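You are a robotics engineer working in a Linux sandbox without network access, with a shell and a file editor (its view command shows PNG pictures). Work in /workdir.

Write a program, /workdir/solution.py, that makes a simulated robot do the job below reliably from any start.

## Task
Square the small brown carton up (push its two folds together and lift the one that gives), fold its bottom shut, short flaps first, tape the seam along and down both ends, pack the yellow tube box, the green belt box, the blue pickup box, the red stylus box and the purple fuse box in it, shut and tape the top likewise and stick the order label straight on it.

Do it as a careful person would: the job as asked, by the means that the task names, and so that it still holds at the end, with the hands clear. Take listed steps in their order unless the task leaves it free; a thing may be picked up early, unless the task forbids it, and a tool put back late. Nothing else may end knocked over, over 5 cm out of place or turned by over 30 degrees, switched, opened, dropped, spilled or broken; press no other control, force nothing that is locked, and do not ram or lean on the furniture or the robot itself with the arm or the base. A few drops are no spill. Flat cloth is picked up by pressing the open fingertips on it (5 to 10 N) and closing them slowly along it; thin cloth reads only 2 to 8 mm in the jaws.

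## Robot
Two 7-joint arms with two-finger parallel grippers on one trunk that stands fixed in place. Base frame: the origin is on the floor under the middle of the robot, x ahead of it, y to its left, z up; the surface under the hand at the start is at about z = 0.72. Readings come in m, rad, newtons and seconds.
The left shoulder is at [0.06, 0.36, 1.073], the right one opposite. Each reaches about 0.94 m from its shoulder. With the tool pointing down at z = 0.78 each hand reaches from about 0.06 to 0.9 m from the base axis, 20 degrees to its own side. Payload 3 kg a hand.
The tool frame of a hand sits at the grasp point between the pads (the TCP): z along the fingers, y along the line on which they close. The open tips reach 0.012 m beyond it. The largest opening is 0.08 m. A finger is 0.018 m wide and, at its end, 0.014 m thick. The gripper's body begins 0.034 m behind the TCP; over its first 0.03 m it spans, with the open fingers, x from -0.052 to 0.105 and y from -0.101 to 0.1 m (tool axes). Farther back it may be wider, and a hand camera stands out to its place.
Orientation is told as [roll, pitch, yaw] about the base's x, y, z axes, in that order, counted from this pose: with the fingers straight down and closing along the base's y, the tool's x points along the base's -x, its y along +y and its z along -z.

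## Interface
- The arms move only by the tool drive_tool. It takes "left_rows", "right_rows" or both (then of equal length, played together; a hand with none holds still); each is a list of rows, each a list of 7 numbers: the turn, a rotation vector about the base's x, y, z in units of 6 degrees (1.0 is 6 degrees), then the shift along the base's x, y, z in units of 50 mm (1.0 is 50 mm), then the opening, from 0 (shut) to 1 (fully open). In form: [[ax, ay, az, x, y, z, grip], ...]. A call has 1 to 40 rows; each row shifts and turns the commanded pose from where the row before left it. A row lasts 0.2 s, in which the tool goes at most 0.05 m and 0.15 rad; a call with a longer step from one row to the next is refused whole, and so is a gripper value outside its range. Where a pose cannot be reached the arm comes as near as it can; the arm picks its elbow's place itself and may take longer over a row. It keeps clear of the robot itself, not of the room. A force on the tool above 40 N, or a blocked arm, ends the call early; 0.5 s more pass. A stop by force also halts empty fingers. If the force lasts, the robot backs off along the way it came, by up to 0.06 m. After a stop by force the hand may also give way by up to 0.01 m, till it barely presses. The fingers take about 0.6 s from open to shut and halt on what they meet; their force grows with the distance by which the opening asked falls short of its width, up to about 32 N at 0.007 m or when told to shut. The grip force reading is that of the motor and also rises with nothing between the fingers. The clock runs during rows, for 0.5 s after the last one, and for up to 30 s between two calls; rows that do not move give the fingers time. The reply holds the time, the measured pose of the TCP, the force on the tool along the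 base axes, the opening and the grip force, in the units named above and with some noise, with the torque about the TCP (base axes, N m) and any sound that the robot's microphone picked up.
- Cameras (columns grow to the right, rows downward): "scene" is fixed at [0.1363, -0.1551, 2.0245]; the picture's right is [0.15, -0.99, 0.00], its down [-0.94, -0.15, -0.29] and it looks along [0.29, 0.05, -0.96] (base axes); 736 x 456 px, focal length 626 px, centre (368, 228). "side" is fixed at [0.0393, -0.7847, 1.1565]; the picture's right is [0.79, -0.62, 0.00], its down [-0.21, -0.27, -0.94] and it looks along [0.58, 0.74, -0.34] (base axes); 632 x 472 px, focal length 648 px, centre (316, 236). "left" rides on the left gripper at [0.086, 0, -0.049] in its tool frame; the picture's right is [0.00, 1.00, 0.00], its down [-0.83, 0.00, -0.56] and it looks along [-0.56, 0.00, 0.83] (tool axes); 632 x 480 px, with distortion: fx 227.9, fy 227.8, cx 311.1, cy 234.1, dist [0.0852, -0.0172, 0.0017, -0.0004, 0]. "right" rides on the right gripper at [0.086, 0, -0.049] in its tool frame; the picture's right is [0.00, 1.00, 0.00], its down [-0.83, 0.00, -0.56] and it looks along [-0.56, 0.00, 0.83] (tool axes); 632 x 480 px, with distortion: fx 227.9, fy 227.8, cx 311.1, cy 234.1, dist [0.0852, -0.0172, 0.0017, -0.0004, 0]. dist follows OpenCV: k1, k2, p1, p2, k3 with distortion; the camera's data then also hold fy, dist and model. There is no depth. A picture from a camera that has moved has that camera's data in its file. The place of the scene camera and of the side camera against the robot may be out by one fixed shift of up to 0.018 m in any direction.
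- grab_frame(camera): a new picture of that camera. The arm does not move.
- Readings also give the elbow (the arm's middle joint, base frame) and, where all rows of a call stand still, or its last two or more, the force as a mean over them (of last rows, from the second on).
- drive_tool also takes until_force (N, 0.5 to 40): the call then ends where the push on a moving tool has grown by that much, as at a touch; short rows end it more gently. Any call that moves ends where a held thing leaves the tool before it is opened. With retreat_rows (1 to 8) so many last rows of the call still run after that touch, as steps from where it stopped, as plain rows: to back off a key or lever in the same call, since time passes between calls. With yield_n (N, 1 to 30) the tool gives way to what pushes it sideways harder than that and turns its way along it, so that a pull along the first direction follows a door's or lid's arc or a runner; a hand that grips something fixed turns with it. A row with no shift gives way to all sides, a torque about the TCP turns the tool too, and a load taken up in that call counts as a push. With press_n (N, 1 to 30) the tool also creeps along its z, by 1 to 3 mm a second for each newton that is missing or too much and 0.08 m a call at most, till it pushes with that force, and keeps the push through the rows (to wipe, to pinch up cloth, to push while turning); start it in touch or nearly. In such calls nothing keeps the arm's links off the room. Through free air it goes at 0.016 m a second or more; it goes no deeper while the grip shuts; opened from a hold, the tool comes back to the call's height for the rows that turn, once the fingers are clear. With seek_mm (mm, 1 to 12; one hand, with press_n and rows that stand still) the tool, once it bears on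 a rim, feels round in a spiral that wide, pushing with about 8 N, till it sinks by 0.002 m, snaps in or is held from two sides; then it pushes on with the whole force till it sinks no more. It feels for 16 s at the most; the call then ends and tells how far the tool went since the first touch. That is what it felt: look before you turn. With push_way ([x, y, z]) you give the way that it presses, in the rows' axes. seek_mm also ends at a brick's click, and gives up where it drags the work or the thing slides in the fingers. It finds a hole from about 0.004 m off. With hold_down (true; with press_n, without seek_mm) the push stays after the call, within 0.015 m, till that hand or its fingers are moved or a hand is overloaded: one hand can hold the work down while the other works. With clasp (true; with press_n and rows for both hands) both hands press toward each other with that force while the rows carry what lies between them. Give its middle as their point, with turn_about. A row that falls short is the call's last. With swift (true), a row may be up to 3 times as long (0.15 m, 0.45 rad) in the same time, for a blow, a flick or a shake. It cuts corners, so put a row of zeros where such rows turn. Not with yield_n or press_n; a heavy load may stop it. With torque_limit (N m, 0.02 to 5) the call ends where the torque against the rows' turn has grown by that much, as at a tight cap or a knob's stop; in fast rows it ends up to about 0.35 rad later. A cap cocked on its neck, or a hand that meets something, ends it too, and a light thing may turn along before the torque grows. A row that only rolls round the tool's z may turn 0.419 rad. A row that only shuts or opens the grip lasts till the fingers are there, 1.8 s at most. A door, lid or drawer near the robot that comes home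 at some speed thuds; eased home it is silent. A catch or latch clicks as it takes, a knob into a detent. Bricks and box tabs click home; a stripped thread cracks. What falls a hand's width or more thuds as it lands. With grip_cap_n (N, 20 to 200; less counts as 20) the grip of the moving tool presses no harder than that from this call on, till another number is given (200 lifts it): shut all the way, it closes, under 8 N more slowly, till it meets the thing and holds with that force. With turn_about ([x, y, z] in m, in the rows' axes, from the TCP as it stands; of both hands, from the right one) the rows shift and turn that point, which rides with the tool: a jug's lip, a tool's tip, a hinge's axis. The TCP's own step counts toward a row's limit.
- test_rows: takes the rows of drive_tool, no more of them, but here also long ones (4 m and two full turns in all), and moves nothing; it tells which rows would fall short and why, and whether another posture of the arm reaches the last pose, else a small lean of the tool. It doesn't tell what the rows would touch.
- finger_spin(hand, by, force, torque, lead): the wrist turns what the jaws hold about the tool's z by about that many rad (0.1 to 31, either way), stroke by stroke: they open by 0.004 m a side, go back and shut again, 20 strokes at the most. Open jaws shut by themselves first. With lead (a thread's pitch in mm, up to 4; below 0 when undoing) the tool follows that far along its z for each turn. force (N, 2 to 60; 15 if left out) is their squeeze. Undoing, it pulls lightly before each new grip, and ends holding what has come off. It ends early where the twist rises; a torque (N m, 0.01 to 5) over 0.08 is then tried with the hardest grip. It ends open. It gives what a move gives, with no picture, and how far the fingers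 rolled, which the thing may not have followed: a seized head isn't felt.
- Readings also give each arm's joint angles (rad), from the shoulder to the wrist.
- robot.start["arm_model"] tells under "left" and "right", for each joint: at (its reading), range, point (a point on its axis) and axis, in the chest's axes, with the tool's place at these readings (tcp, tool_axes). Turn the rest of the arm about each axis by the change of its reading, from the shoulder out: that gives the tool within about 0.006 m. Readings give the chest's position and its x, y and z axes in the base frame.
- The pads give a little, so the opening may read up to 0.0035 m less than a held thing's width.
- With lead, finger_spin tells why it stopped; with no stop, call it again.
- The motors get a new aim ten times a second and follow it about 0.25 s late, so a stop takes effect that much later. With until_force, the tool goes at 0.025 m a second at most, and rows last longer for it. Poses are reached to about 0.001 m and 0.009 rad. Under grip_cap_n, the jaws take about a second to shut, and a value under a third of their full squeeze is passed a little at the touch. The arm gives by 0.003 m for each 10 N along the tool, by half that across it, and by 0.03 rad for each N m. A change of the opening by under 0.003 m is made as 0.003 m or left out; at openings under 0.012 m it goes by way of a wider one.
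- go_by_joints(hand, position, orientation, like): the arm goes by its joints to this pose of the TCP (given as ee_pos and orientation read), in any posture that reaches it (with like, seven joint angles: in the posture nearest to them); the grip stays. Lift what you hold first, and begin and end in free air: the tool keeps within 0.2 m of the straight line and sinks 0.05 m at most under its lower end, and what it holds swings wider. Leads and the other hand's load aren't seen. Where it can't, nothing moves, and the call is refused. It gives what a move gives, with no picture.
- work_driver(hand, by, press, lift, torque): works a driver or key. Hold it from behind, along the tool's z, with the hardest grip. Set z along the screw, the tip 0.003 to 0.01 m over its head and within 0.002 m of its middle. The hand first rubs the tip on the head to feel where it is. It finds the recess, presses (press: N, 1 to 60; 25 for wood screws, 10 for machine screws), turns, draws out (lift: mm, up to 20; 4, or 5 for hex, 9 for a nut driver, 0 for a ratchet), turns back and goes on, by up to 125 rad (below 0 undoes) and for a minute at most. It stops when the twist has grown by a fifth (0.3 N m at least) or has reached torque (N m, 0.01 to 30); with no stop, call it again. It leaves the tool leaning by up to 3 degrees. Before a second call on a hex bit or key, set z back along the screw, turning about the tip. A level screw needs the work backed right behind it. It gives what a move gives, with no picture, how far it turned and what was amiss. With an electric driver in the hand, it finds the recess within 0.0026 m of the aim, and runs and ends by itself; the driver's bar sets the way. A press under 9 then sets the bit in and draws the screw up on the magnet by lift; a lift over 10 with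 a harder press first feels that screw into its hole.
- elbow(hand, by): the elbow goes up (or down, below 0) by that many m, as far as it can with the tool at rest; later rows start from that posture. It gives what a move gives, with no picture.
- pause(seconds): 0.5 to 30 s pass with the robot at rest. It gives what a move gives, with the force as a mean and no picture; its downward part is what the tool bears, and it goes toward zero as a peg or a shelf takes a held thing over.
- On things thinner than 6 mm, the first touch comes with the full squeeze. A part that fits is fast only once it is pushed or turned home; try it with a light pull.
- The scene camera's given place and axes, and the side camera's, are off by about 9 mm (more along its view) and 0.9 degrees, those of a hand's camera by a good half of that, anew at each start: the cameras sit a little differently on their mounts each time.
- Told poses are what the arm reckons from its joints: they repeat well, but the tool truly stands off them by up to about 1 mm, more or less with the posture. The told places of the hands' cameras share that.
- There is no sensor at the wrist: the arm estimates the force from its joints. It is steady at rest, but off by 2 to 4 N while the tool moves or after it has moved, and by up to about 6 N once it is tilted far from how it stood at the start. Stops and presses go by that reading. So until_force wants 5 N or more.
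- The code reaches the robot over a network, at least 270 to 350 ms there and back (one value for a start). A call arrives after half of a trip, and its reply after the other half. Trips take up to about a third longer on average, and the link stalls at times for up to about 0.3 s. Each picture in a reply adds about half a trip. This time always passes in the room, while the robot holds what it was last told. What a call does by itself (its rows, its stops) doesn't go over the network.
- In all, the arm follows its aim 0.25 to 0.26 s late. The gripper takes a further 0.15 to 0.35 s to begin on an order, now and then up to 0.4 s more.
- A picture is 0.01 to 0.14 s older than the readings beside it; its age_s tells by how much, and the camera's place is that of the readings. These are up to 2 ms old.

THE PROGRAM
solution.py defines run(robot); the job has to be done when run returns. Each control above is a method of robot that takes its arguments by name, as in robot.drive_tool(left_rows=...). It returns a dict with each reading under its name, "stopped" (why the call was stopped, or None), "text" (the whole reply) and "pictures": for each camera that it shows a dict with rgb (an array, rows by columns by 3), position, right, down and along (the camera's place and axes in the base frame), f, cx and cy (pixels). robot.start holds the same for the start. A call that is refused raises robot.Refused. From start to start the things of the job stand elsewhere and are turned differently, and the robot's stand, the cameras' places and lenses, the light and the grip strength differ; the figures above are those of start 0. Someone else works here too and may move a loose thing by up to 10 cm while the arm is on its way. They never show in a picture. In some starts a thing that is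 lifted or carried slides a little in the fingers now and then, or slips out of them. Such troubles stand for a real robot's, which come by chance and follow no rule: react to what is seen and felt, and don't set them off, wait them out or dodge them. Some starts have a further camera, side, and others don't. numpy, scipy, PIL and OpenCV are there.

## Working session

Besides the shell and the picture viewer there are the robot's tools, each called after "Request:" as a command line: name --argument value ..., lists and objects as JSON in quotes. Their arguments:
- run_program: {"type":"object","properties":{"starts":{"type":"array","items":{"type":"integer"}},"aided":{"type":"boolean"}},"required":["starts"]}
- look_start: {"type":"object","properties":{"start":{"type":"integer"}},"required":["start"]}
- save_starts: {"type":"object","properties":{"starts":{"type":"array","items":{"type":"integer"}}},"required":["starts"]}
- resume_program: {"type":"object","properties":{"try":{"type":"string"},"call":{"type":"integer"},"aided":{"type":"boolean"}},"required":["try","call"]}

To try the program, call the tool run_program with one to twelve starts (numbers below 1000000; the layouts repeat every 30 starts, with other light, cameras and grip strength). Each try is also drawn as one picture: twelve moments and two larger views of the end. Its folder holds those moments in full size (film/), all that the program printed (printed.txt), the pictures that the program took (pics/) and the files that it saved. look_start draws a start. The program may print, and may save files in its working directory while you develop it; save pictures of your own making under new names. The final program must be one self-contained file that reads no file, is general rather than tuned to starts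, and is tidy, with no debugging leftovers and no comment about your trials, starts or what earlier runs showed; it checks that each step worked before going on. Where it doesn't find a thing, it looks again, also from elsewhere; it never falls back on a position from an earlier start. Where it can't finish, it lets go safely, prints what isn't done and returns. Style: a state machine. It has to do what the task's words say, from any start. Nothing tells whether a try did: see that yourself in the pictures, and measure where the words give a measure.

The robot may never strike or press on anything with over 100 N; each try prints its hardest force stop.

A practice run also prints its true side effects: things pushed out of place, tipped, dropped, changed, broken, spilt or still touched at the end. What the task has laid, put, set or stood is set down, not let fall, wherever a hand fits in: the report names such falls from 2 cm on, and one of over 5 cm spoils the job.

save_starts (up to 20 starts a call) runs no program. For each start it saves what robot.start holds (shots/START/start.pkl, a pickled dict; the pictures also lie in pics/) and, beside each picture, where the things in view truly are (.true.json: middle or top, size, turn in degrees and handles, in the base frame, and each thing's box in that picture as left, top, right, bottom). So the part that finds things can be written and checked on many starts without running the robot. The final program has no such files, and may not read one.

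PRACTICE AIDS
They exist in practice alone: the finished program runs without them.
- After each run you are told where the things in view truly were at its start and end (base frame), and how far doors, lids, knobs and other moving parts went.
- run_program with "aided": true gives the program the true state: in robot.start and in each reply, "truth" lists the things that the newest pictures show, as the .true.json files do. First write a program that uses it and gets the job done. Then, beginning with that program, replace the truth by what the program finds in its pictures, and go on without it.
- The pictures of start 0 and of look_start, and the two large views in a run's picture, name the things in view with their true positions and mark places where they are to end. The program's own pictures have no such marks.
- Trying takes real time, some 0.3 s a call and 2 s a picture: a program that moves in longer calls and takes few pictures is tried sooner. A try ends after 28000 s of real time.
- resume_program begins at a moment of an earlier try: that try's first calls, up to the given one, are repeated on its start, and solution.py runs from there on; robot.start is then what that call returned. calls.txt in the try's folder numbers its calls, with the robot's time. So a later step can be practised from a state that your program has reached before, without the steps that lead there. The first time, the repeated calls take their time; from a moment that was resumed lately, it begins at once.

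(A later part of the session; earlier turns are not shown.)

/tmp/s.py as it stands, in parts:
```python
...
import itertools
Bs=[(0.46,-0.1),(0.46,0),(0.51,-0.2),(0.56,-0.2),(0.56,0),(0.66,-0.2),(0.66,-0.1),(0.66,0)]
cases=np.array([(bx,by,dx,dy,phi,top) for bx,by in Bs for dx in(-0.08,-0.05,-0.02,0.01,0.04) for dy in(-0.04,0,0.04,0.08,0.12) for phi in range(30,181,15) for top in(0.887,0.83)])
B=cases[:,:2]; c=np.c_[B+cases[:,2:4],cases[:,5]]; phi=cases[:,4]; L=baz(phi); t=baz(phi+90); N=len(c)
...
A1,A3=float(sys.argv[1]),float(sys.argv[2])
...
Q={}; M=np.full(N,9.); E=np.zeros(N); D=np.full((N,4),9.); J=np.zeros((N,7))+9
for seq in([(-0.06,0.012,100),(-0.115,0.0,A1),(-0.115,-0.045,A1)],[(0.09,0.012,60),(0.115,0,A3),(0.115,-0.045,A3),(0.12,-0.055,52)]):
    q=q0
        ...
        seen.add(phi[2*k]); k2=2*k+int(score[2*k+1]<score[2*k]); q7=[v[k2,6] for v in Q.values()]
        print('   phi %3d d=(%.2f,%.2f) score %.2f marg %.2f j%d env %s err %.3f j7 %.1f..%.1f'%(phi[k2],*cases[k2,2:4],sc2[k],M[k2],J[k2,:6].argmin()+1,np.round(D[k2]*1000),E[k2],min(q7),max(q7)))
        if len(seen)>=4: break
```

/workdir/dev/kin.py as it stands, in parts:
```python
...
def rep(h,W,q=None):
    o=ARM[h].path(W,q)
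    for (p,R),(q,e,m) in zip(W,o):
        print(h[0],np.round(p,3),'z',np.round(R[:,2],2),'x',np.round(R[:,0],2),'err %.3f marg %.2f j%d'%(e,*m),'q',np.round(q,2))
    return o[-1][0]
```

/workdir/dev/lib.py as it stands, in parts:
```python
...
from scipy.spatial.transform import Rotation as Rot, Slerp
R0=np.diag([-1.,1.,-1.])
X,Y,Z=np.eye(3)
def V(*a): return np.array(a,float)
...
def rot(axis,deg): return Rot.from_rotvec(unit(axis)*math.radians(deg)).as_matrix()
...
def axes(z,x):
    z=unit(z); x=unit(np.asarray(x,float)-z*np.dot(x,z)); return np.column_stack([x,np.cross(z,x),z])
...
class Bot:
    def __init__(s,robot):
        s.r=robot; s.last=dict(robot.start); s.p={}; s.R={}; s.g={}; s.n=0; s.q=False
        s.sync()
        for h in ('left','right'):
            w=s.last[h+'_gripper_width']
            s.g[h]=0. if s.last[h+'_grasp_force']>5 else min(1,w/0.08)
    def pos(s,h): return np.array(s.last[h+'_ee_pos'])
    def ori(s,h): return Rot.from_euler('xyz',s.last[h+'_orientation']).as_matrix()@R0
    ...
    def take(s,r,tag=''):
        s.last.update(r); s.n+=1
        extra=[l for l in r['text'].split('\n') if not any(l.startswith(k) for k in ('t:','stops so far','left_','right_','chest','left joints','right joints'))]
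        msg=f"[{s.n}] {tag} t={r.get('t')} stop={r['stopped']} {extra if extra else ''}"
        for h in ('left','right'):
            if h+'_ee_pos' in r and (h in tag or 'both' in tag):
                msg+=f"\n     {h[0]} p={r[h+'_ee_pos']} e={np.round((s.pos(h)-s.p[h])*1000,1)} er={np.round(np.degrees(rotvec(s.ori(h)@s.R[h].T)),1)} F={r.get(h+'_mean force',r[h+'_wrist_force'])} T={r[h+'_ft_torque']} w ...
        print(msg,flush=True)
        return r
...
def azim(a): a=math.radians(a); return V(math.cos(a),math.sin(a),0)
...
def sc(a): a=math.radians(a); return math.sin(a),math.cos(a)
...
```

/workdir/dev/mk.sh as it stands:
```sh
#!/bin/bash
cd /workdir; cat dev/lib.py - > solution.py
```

View /workdir/v/a.png

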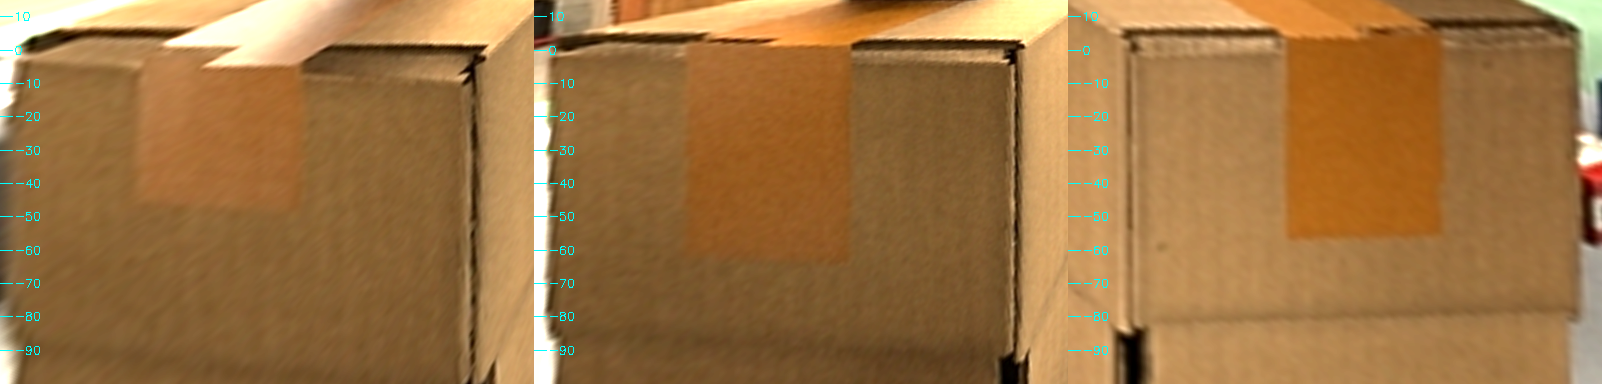

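```bash
cd /workdir; python3 - <<'E'
s=open('dev/lib.py').read()
s=s.replace("""        s.last.update(r); s.n+=1
        extra""","""        s.last.update(r); s.n+=1
        s.log[r.get('t')]={h:(s.p[h].tolist(),s.R[h].tolist(),s.g[h]) for h in s.p}
        import json; json.dump(s.log,open('cmd.json','w'))
        extra""")
s=s.replace("s.q=False\n","s.q=False; s.log={}\n",1)
s=s.replace("    def pos(s,h):","""        if CMD:
            k=max((k for k in CMD if float(k)<=robot.start['t']+0.01),key=float)
            for h,(p,R,g) in CMD[k].items(): s.p[h],s.R[h],s.g[h]=np.array(p),np.array(R),g
    def pos(s,h):""")
s=s.replace("R0=np.diag","CMD={}\nR0=np.diag",1)
s+='''
def claspR(L,side,tau):
    n=side*L; s,k=sc(tau); return axes(-n*k-Z*s,Z*k-n*s)
'''
open('dev/lib.py','w').write(s)
open('dev/mk.sh','w').write('''#!/bin/bash
cd /workdir; (cat dev/lib.py; if [ -n "$1" ]; then echo -n "CMD="; cat runs/$1_*/cmd.json; echo; fi; cat -) > solution.py
''')
E
tail -3 runs/036_start0/calls.txt; cat > /tmp/plan.py <<'E'
def turn1(c,phi):
    L=azim(phi); t=np.cross(Z,L); M=V(c[0],c[1],0.8085); sg=np.sign((rot(L,10)@Z)@-t)
    def W(psi,gap,z):
        Q=rot(L,sg*psi); out=[]
        for side in (1,-1):
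            R=Q@rot(L,-sg*45)@claspR(L,side,20); P=V(M[0],M[1],z)+Q@(t*0.055+Z*0.036)+side*L*(0.071+gap)
            out.append((P-R@V(0.009,0,0.012),R,0.5))
        return out
    return W,sg
def turn2(c,phi):
    L=azim(phi); t=np.cross(Z,L); sg=np.sign((rot(L,10)@Z)@-t)
    def W(psi,z,back=0):
        Q=rot(L,sg*psi); return V(c[0],c[1],z)+Q@(t*(0.0585+back)+L*0.069+Z*0.02),Q@axes(-t,-Z)
    return W
E
cat > /tmp/t.py <<'E'
from kin import *
exec(open('/tmp/plan.py').read())
c=V(0.515,-0.178,0.887); phi=104
W,sg=turn1(c,phi); print(sg)
S=[W(0,0.04,0.9),W(0,0,0.8085),W(0,0,0.885),W(45,0,0.885),W(90,0,0.885),W(90,0,0.834),W(90,0.05,0.86)]
ql=rep('left',[w[0][:2] for w in S],V(-0.087, 0.735, 0.892, 2.21, -0.065, -0.175, -0.778))
rep('right',[w[1][:2] for w in S],V(0.187, 0.614, -0.436, 2.15, 0.548, 0.483, -0.668))
W=turn2(c,phi)
rep('left',[W(0,0.84,0.06),W(0,0.834),W(0,0.885),W(45,0.885),W(90,0.885),W(90,0.8085)],ql)
E
./k /tmp/t.py
```

```text
64 168.3 s drive_tool
65 171.2 s drive_tool
66 171.5 s grab_frame
1.0
l [ 0.434 -0.069  0.933] z [ 0.46 -0.85 -0.24] x [-0.56 -0.49  0.66] err 0.229 marg 0.00 j6 q [-0.52  1.55  1.31  2.62 -0.02 -0.58  0.78]
l [ 0.444 -0.108  0.841] z [ 0.46 -0.85 -0.24] x [-0.56 -0.49  0.66] err 0.222 marg 0.00 j2 q [-0.4   1.73  1.16  2.38 -0.22 -0.58  0.75]
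l [ 0.444 -0.108  0.918] z [ 0.46 -0.85 -0.24] x [-0.56 -0.49  0.66] err 0.228 marg 0.00 j6 q [-0.38  1.5   1.26  2.48 -0.07 -0.58  0.89]
l [ 0.481 -0.098  0.945] z [ 0.23 -0.91 -0.34] x [ 0.08 -0.33  0.94] err 0.144 marg 0.00 j6 q [-0.53  1.39  1.41  2.39  0.3  -0.51  1.44]
l [ 0.526 -0.087  0.937] z [-0.01 -0.97 -0.24] x [ 0.73 -0.17  0.66] err 0.000 marg 0.24 j6 q [-0.55  1.13  1.33  2.11  1.19  0.21  1.43]
l [ 0.526 -0.087  0.886] z [-0.01 -0.97 -0.24] x [ 0.73 -0.17  0.66] err 0.000 marg 0.59 j2 q [-0.47  1.14  1.2   2.05  1.32  0.29  1.28]
l [ 0.514 -0.039  0.912] z [-0.01 -0.97 -0.24] x [ 0.73 -0.17  0.66] err 0.000 marg 0.76 j2 q [-0.61  0.97  1.22  2.19  1.38  0.4   1.29]
r [ 0.495 -0.312  0.933] z [ 0.01  0.97 -0.24] x [-0.73  0.17  0.66] err 0.000 marg 0.65 j4 q [-0.09  0.27 -0.25  2.38  1.21  1.56 -0.36]
r [ 0.485 -0.273  0.841] z [ 0.01  0.97 -0.24] x [-0.73  0.17  0.66] err 0.000 marg 0.65 j4 q [-0.06  0.48 -0.17  2.37  1.33  1.47 -0.54]
r [ 0.485 -0.273  0.918] z [ 0.01  0.97 -0.24] x [-0.73  0.17  0.66] err 0.000 marg 0.60 j4 q [-0.06  0.26 -0.18  2.44  1.28  1.49 -0.4 ]
r [ 0.523 -0.264  0.945] z [-0.23  0.91 -0.34] x [-0.08  0.33  0.94] err 0.000 marg 0.66 j4 q [ 0.    0.31 -0.18  2.21  1.07  1.55  0.54]
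r [ 0.568 -0.253  0.937] z [-0.46  0.85 -0.24] x [0.56 0.49 0.66] err 0.000 marg 0.73 j7 q [ 0.04  0.59 -0.21  1.83  0.99  1.84  1.35]
r [ 0.568 -0.253  0.886] z [-0.46  0.85 -0.24] x [0.56 0.49 0.66] err 0.000 marg 0.79 j7 q [ 0.05  0.7  -0.22  1.8   1.01  1.81  1.28]
r [ 0.58  -0.301  0.912] z [-0.46  0.85 -0.24] x [0.56 0.49 0.66] err 0.000 marg 0.78 j7 q [ 0.01  0.7  -0.27  1.72  0.97  1.91  1.3 ]
l [ 0.383 -0.14   0.86 ] z [0.97 0.24 0.  ] x [ 0.  0. -1.] err 0.123 marg 0.00 j2 q [0.17 1.73 1.27 2.03 2.86 2.5  1.79]
l [ 0.442 -0.125  0.854] z [0.97 0.24 0.  ] x [ 0.  0. -1.] err 0.117 marg 0.00 j2 q [0.06 1.73 1.26 2.01 2.86 2.37 1.8 ]
l [ 0.442 -0.125  0.905] z [0.97 0.24 0.  ] x [ 0.  0. -1.] err 0.082 marg 0.00 j2 q [0.03 1.73 1.33 2.07 2.86 2.39 1.71]
l [ 0.472 -0.118  0.941] z [ 0.69  0.17 -0.71] x [-0.69 -0.17 -0.71] err 0.528 marg 0.00 j2 q [0.03 1.73 1.85 2.32 2.86 2.48 1.53]
l [ 0.518 -0.106  0.944] z [-0.  0. -1.] x [-0.97 -0.24  0.  ] err 1.047 marg 0.00 j2 q [0.29 1.73 2.29 2.85 2.86 2.66 1.59]
l [ 0.518 -0.106  0.867] z [-0.  0. -1.] x [-0.97 -0.24  0.  ] err 1.051 marg 0.00 j2 q [-0.38  1.73  1.69  2.76  2.86  2.09  1.73]
```

```bash
cd /workdir; python3 - <<'E'
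s=open('/tmp/s.py').read()
s=s.replace("Bs=[(0.46,-0.1),(0.46,0),(0.51,-0.2),(0.56,-0.2),(0.56,0),(0.66,-0.2),(0.66,-0.1),(0.66,0)]","Bs=[(x,y) for x in(0.46,0.51,0.56,0.61,0.66) for y in(-0.2,-0.1,0)]")
s=s.replace("for dx in(-0.08,-0.05,-0.02,0.01,0.04) for dy in(-0.04,0,0.04,0.08,0.12) for phi in range(30,181,15)","for dx in(-0.06,-0.045,-0.03,-0.015) for dy in(0,0.03,0.06,0.09,0.11) for phi in range(70,141,10)")
s=s.replace("-0.045,A1","-0.054,A1").replace("(0.115,-0.045,A3),(0.12,-0.055,52)","(0.108,-0.054,A3),(0.125,-0.07,58)")
s=s.replace("M/0.25","M/0.15").replace("if len(seen)>=4","if len(seen)>=3").replace("d=(%.2f,%.2f)","d=(%.3f,%.2f)")
open('/tmp/s.py','w').write(s)
E
./k /tmp/s.py 112 30
```

```text
(0.46, -0.2)
   phi 120 d=(-0.060,0.00) score 0.29 marg 0.21 j4 env [ 50. 113. 100.   6.] err 0.000 j7 -4.3..-2.1
   phi 110 d=(-0.045,0.00) score 0.01 marg 0.00 j4 env [107. 149. 158.  34.] err 0.000 j7 -4.0..-2.0
   phi 130 d=(-0.060,0.09) score -0.32 marg 0.26 j4 env [50. 91. 29. -6.] err 0.000 j7 -4.2..-2.0
(0.46, -0.1)
   phi 120 d=(-0.060,0.00) score 0.03 marg 0.00 j4 env [107. 156. 131.  39.] err 0.000 j7 -4.0..-1.9
   phi 130 d=(-0.060,0.09) score -0.32 marg 0.20 j4 env [50. 91. 29. -6.] err 0.000 j7 -4.1..-1.9
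   phi 140 d=(-0.060,0.09) score -0.53 marg 0.39 j4 env [ 50.  53.  29. -11.] err 0.000 j7 -4.1..-1.8
(0.46, 0)
   phi  90 d=(-0.045,0.09) score 0.56 marg 0.08 j5 env [107. 135. 135.  50.] err 0.000 j7 -4.1..-2.0
   phi 120 d=(-0.060,0.11) score 0.29 marg 0.14 j4 env [ 50. 124.  29.   6.] err 0.000 j7 -4.1..-1.8
   phi 100 d=(-0.045,0.11) score 0.27 marg 0.10 j4 env [50. 95. 65.  5.] err 0.000 j7 -4.2..-2.0
(0.51, -0.2)
   phi 110 d=(-0.060,0.00) score 0.65 marg 0.10 j4 env [107. 144. 158.  46.] err 0.000 j7 -4.0..-1.9
   phi 120 d=(-0.060,0.11) score 0.29 marg 0.20 j4 env [ 50. 124.  29.   6.] err 0.000 j7 -4.1..-1.9
   phi 130 d=(-0.060,0.09) score -0.32 marg 0.41 j4 env [50. 91. 29. -6.] err 0.000 j7 -4.1..-1.8
(0.51, -0.1)
   phi  80 d=(-0.030,0.11) score 0.32 marg 0.05 j4 env [107. 135. 100.  48.] err 0.000 j7 -4.1..-2.0
   phi 120 d=(-0.060,0.11) score 0.29 marg 0.18 j4 env [ 50. 124.  29.   6.] err 0.000 j7 -4.1..-1.8
   phi 110 d=(-0.045,0.11) score 0.04 marg 0.08 j4 env [ 50. 113.  38.   1.] err 0.000 j7 -4.1..-1.8
(0.51, 0)
   phi  90 d=(-0.060,0.11) score 1.15 marg 0.17 j5 env [107. 135. 119.  63.] err 0.000 j7 -4.1..-2.0
   phi 100 d=(-0.060,0.11) score 0.71 marg 0.11 j4 env [107. 144. 106.  50.] err 0.000 j7 -4.0..-1.8
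   phi 110 d=(-0.060,0.11) score 0.66 marg 0.18 j4 env [ 50. 107.  38.  13.] err 0.000 j7 -4.1..-1.8
(0.56, -0.2)
   phi 110 d=(-0.060,0.11) score 0.66 marg 0.16 j4 env [ 50. 112.  38.  13.] err 0.000 j7 -4.1..-1.8
   phi 120 d=(-0.060,0.11) score 0.29 marg 0.34 j4 env [ 50. 124.  29.   6.] err 0.000 j7 -4.1..-1.7
   phi 100 d=(-0.045,0.00) score 0.27 marg 0.13 j4 env [ 50.  85. 168.   5.] err 0.000 j7 -4.2..-1.9
(0.56, -0.1)
   phi  80 d=(-0.030,0.11) score 0.76 marg 0.16 j4 env [50. 78. 69. 15.] err 0.000 j7 -4.2..-2.0
   phi 110 d=(-0.060,0.11) score 0.66 marg 0.17 j4 env [ 50. 104.  38.  13.] err 0.000 j7 -4.1..-1.7
   phi  70 d=(-0.015,0.03) score 0.40 marg 0.06 j4 env [107.  87. 144.  43.] err 0.000 j7 -4.1..-2.0
(0.56, 0)
   phi  90 d=(-0.060,0.11) score 1.49 marg 0.30 j4 env [50. 78. 94. 30.] err 0.000 j7 -4.3..-1.9
   phi  80 d=(-0.045,0.03) score 1.02 marg 0.15 j4 env [107. 102. 165.  60.] err 0.000 j7 -4.1..-2.0
   phi 100 d=(-0.060,0.11) score 0.89 marg 0.26 j4 env [50. 90. 65. 18.] err 0.000 j7 -4.2..-1.8
(0.61, -0.2)
   phi 100 d=(-0.060,0.00) score 0.89 marg 0.22 j4 env [ 50.  81. 168.  18.] err 0.000 j7 -4.1..-1.8
   phi 110 d=(-0.060,0.11) score 0.66 marg 0.24 j4 env [50. 95. 38. 13.] err 0.000 j7 -4.0..-1.7
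   phi  70 d=(-0.030,0.11) score 0.57 marg 0.09 j4 env [107. 135.  84.  55.] err 0.000 j7 -4.0..-1.9
(0.61, -0.1)
   phi  80 d=(-0.045,0.11) score 1.28 marg 0.19 j4 env [107. 135. 100.  60.] err 0.000 j7 -4.0..-1.9
   phi  70 d=(-0.030,0.06) score 0.94 marg 0.14 j5 env [107. 104. 119.  55.] err 0.000 j7 -4.1..-2.0
   phi 100 d=(-0.060,0.11) score 0.89 marg 0.21 j4 env [50. 87. 65. 18.] err 0.000 j7 -4.1..-1.7
(0.61, 0)
   phi  90 d=(-0.060,0.11) score 1.49 marg 0.42 j4 env [50. 78. 94. 30.] err 0.000 j7 -4.4..-1.8
   phi  80 d=(-0.060,0.03) score 1.41 marg 0.21 j4 env [107. 102. 165.  72.] err 0.000 j7 -4.1..-1.9
   phi 100 d=(-0.060,0.06) score 0.89 marg 0.28 j4 env [ 50.  68. 110.  18.] err 0.000 j7 -4.1..-1.7
(0.66, -0.2)
   phi  70 d=(-0.030,0.11) score 1.11 marg 0.24 j4 env [50. 78. 47. 22.] err 0.000 j7 -4.2..-1.9
   phi  90 d=(-0.060,0.00) score 0.94 marg 0.14 j4 env [107. 102. 216.  63.] err 0.000 j7 -3.9..-1.7
   phi  80 d=(-0.045,0.11) score 0.84 marg 0.13 j4 env [107. 135. 100.  60.] err 0.000 j7 -4.0..-1.8
(0.66, -0.1)
   phi  80 d=(-0.060,0.11) score 1.78 marg 0.27 j4 env [107. 135. 100.  72.] err 0.000 j7 -4.1..-1.8
   phi  70 d=(-0.045,0.06) score 1.51 marg 0.23 j5 env [107. 104. 119.  67.] err 0.000 j7 -4.1..-1.9
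   phi  90 d=(-0.060,0.11) score 1.49 marg 0.30 j4 env [50. 77. 94. 30.] err 0.000 j7 -4.1..-1.7
(0.66, 0)
   phi  80 d=(-0.060,0.03) score 1.99 marg 0.36 j4 env [ 50.  64. 148.  40.] err 0.000 j7 -4.3..-1.9
   phi  90 d=(-0.060,0.03) score 1.49 marg 0.31 j4 env [ 50.  70. 173.  30.] err 0.000 j7 -4.2..-1.7
   phi  70 d=(-0.030,0.00) score 1.11 marg 0.27 j5 env [ 50.  23. 146.  22.] err 0.000 j7 -4.4..-2.0
```

```bash
cd /workdir; ls; ls dev tools runs | head -80; cat dev/lib.py; cat dev/mk.sh
```

```text
dev
k
pics
runs
shots
solution.py
start0
tools
v
dev:
bk.py
body.py
cam.py
kin.py
lib.py
mk.sh

runs:
003_start0
004_start0
005_start0
006_start0
007_start0
008_start0
009_start0
010_start0
011_start0
012_start0
013_start0
014_start0
015_start0
016_start0
017_start0
018_start0
019_start0
020_start0
021_start0
022_start0
023_start1
023_start2
024_start0
025_start0
026_start0
027_start0
028_start0
029_start0
030_start0
031_start0
032_start0
033_start0
034_start0
035_start0
036_start0

tools:
m.py
mont.py
tab.py
import math, time
import numpy as np, cv2
from scipy.spatial.transform import Rotation as Rot, Slerp
CMD={}
R0=np.diag([-1.,1.,-1.])
X,Y,Z=np.eye(3)
def V(*a): return np.array(a,float)
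def unit(v): v=np.asarray(v,float); return v/np.linalg.norm(v)
def rot(axis,deg): return Rot.from_rotvec(unit(axis)*math.radians(deg)).as_matrix()
def ori(roll=0,pitch=0,yaw=0): return Rot.from_euler('xyz',[roll,pitch,yaw],degrees=True).as_matrix()@R0
def axes(z,x):
    z=unit(z); x=unit(np.asarray(x,float)-z*np.dot(x,z)); return np.column_stack([x,np.cross(z,x),z])
def rotvec(R): return Rot.from_matrix(R).as_rotvec()
class Bot:
    def __init__(s,robot):
        s.r=robot; s.last=dict(robot.start); s.p={}; s.R={}; s.g={}; s.n=0; s.q=False; s.log={}
        s.sync()
        for h in ('left','right'):
            w=s.last[h+'_gripper_width']
            s.g[h]=0. if s.last[h+'_grasp_force']>5 else min(1,w/0.08)
        if CMD:
            k=max((k for k in CMD if float(k)<=robot.start['t']+0.01),key=float)
            for h,(p,R,g) in CMD[k].items(): s.p[h],s.R[h],s.g[h]=np.array(p),np.array(R),g
    def pos(s,h): return np.array(s.last[h+'_ee_pos'])
    def ori(s,h): return Rot.from_euler('xyz',s.last[h+'_orientation']).as_matrix()@R0
    def sync(s):
        for h in ('left','right'): s.p[h]=s.pos(h); s.R[h]=s.ori(h)
    def take(s,r,tag=''):
        s.last.update(r); s.n+=1
        s.log[r.get('t')]={h:(s.p[h].tolist(),s.R[h].tolist(),s.g[h]) for h in s.p}
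        import json; json.dump(s.log,open('cmd.json','w'))
        extra=[l for l in r['text'].split('\n') if not any(l.startswith(k) for k in ('t:','stops so far','left_','right_','chest','left joints','right joints'))]
        msg=f"[{s.n}] {tag} t={r.get('t')} stop={r['stopped']} {extra if extra else ''}"
        for h in ('left','right'):
            if h+'_ee_pos' in r and (h in tag or 'both' in tag):
                msg+=f"\n     {h[0]} p={r[h+'_ee_pos']} e={np.round((s.pos(h)-s.p[h])*1000,1)} er={np.round(np.degrees(rotvec(s.ori(h)@s.R[h].T)),1)} F={r.get(h+'_mean force',r[h+'_wrist_force'])} T={r[h+'_ft_torque']} w={r[h+'_gripper_width']} gf={r[h+'_grasp_force']}"+(f" q={r[h+'_joint angles']}" if s.q else '')
        print(msg,flush=True)
        return r
    def move(s,left=None,right=None,v=0.2,w=0.7,hold=0,tag='',**kw):
        """waypoint lists [(p,R,g)], None keeps"""
        W={h:([x] if isinstance(x,tuple) else list(x)) for h,x in (('left',left),('right',right)) if x is not None}
        n=max(len(x) for x in W.values()); rows={h:[] for h in W}
        for k in range(n):
            seg={}; m=1
            for h,x in W.items():
                p,R,g=(tuple(x[k])+(None,None))[:3] if k<len(x) else (None,None,None)
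                p=s.p[h] if p is None else np.asarray(p,float); R=s.R[h] if R is None else R; g=s.g[h] if g is None else g
                d=p-s.p[h]; a=rotvec(R@s.R[h].T); seg[h]=(d,a,g)
                m=max(m,math.ceil(np.linalg.norm(d)/((v[k] if isinstance(v,list) else v)*0.2)-1e-6),math.ceil(np.linalg.norm(a)/(w*0.2)-1e-6))
                s.p[h],s.R[h],s.g[h]=p,R,g
            for h,(d,a,g) in seg.items():
                rows[h]+=[[*map(float,np.degrees(a)/6/m),*map(float,d/0.05/m),float(g)]]*m
        for h in W: rows[h]+=[[0,0,0,0,0,0,float(s.g[h])]]*hold
        N=len(next(iter(rows.values())))
        for i in range(0,N,40):
            t0=time.time()
            r=s.r.drive_tool(**{h+'_rows':x[i:i+40] for h,x in rows.items()},**kw)
            s.take(r,f"{tag} {'+'.join(W)} rows={len(rows[list(W)[0]][i:i+40])} real={time.time()-t0:.1f}")
            if r['stopped'] or 'out of reach' in r['text']:
                for h in W: s.p[h]=s.pos(h); s.R[h]=s.ori(h)
                break
        return r
    def joints(s,h,p,R,like=None):
        o=Rot.from_matrix(R@R0.T).as_euler('xyz')
        kw={} if like is None else dict(like=list(map(float,like)))
        r=s.r.go_by_joints(hand=h,position=list(map(float,p)),orientation=list(map(float,o)),**kw)
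        s.p[h]=np.array(p,float); s.R[h]=R
        return s.take(r,'joints '+h)
    def pic(s,cam,name=None):
        r=s.r.grab_frame(camera=cam); s.n+=1
        if 'truth' in r: s.last['truth']=r['truth']
        P=r['pictures'][cam]
        import pickle
        pickle.dump(dict(P,state={k:v for k,v in s.last.items() if k not in('pictures','arm_model')}),open(f'p{s.n:03d}_{cam}.pkl','wb'))
        print(f'[{s.n}] pic {cam} {name or ""}',flush=True)
        return P
    def truth(s,name):
        for t in s.last.get('truth',[]):
            if t['name']==name: return t
    def ang(s):
        T=s.last.get('truth',[]); o=[]
        for t in T:
            n=t['name']
            if n=='small brown carton': o.insert(0,f"C{t['centre']} yaw{t['yaw']} tilt{t['tilt']}")
            elif 'now' in t: o.append(''.join(w[0] for w in n.split()[3:])+f"={t['now']:.0f}")
        print('     A',' '.join(sorted(o)))
    def theta(s):
        for t in s.last.get('truth',[]):
            if t['name'].endswith(('right wall','left wall')): return t['now']
            if t['name'].endswith('back wall'): return 180-t['now']
    def show(s,*keys):
        for t in s.last.get('truth',[]):
            if any(k in t['name'] for k in keys):
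                print('     T',{k:v for k,v in t.items() if k not in ('box','moves','shut_open','handles')})
CAM_P=V(0.086,0,-0.049); CAM_A=V(-0.5635,0,0.8261); CAM_D=V(-0.8261,0,-0.5635)
def view(target,along,down,dist):
    """tool pose whose camera looks at target"""
    a=unit(along); d=unit(np.asarray(down,float)-a*np.dot(down,a))
    Cw=np.column_stack([np.cross(d,a),d,a]); Ct=np.column_stack([np.cross(CAM_D,CAM_A),CAM_D,CAM_A])
    R=Rot.from_matrix(Cw@Ct.T).as_matrix()
    return np.asarray(target)-a*dist-R@CAM_P,R
def gunpose(roller,phi,e):
    tz=V(math.cos(math.radians(phi)),math.sin(math.radians(phi)),0); t=np.cross(Z,tz); e=math.radians(e)
    u=t*math.cos(e)+Z*math.sin(e); n=-t*math.sin(e)+Z*math.cos(e)
    return roller+0.179*u+0.0345*n-0.015*tz, axes(tz,u)
def clasp(c,psi,gap,tau=30,g=0.2):
    out=[]
    for s in (1,-1):
        R=rot(Y,psi)@rot(X,-s*(90-tau))@ori(yaw=90*s)
        out.append((c+V(0,s*(0.1035+gap),0)-R@V(0.009,0,0.012),R,g))
    return out
def both(b,W,**kw): return b.move(left=[w[0] for w in W],right=[w[1] for w in W],tag='both',**kw)
def azim(a): a=math.radians(a); return V(math.cos(a),math.sin(a),0)
def hand(cam,tilt=0):
    a=math.radians(tilt); return axes(-Z*math.cos(a)-cam*math.sin(a),cam*math.cos(a)-Z*math.sin(a))
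def sc(a): a=math.radians(a); return math.sin(a),math.cos(a)
def tip(p,R,g=None,x=0,y=0): return (p-R@V(x,y,0.012),R,g)
def fold_short(b,c,phi,H0,end,skew=5,peak=120):
    L=azim(phi); t=np.cross(Z,L); e=azim(phi-skew); inw=-end*np.cross(Z,e)
    H=V(c[0],c[1],H0)+end*0.102*t+0.03*e; R=hand(e,-12)
    at=lambda d,h: tip(H+inw*d+Z*h,R,0)
    def arc(a):
        s,k=sc(a)
        if a<=90: return at(0.068*s-0.006,0.068*k+0.002-np.interp(a,[0,40,70],[0.003,0.003,0]))
        return at(0.048*s+0.014,0.048*k+0.002)
    A=[15,30,45,60,75,90,105,peak]
    b.move(left=[at(-0.006,0.1),at(-0.006,0.078),arc(0)]+[arc(a) for a in A],v=[0.2,0.1,0.03]+[0.09]*len(A),hold=3,tag='left'); b.ang()
    b.move(left=[arc(105),arc(90),at(0.058,0.03),at(0.058,0.1)],v=[0.1,0.1,0.15,0.2],tag='left'); b.ang()
def cpose(b,near=110):
    T=b.truth('small brown carton'); phi=T['yaw']+90; L=azim(phi); t=np.cross(Z,L); th=b.theta(); sk=90-th
    c=V(*T['centre'])+0.069*L-t*0.069*math.tan(math.radians(sk)); print('     pose',np.round(c,4),phi,sk); return c,phi,sk
def fold_long(b,c,phi,H0,skew=3):
    L=azim(phi); t=np.cross(Z,L); C=V(c[0],c[1],H0); sk=math.tan(math.radians(skew))
    R=hand(L,12); P=C+0.028*(L-t*sk)
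    H=C+Z*0.004-0.069*L-t*0.045
    pre=lambda a: np.interp(a,[0,20,45,70],[0.0055,0.005,0.003,0])
    def arc(a):
        s,k=sc(a); RR=hand(-L,np.interp(a,[0,45],[22,42]))
        if a<=48: return tip(H+L*0.069*s+Z*(0.069*k-pre(a)),RR,0,x=-0.002)
        return tip(H+L*(0.058*s-0.002*k)+Z*(0.058*k+0.002*s-pre(a)),RR,0,x=0.009)
    p,RR,_=arc(0)
    b.move(left=[tip(P+Z*0.1,R,1),tip(P+Z*0.035,R),tip(P+Z*0.001,R,x=0.009)],right=[(p-L*0.05+Z*0.05,RR,0),(p+Z*0.03,RR),(p+Z*0.014,RR)],v=[0.2,0.15,0.08],hold=1,tag='both'); b.ang()
    b.move(right=arc(0),v=0.03,hold=1,tag='both'); b.ang()
    for A in ((8,15),(30,45),(60,)):
        b.move(right=[arc(a) for a in A],v=0.07,tag='both'); b.ang()
    b.move(left=[tip(P+Z*0.04+L*0.005,R,1),tip(P+Z*0.1+L*0.03,R,1)],tag='both'); b.ang()
    b.move(right=[arc(a) for a in (75,88)],v=0.07,tag='both'); b.ang()
    R2=hand(t,10); H=C+Z*0.004+0.069*L+t*0.075
    def arc2(a):
        s,k=sc(a); return tip(H-L*0.069*s+Z*(0.069*k+0.002*s-pre(a)),R2,0,x=0.009)
    b.move(left=[(arc2(0)[0]+Z*0.04,R2,0),(arc2(0)[0]+Z*0.014,R2,0)],v=[0.2,0.1],w=0.75,tag='both'); b.ang()
    b.move(left=[arc2(a) for a in (0,8,15,30,45)],v=[0.03]+[0.08]*4,tag='both'); b.ang()
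    b.move(left=[arc2(a) for a in (60,75,90)],v=0.08,tag='both'); b.ang()
    b.move(left=(b.p['left']-Z*0.004,),v=0.03,hold=2,tag='both'); b.ang()
    b.move(right=[(b.p['right']+Z*0.02-L*0.02,),(b.p['right']+Z*0.08-L*0.15,)],tag='both'); b.ang()
def gun0(roller,phi,e):
    p,R=gunpose(roller,phi,e); return p,R@rot(Z,180)

def claspR(L,side,tau):
    n=side*L; s,k=sc(tau); return axes(-n*k-Z*s,Z*k-n*s)
#!/bin/bash
cd /workdir; (cat dev/lib.py; if [ -n "$1" ]; then echo -n "CMD="; cat runs/$1_*/cmd.json; echo; fi; cat -) > solution.py
```

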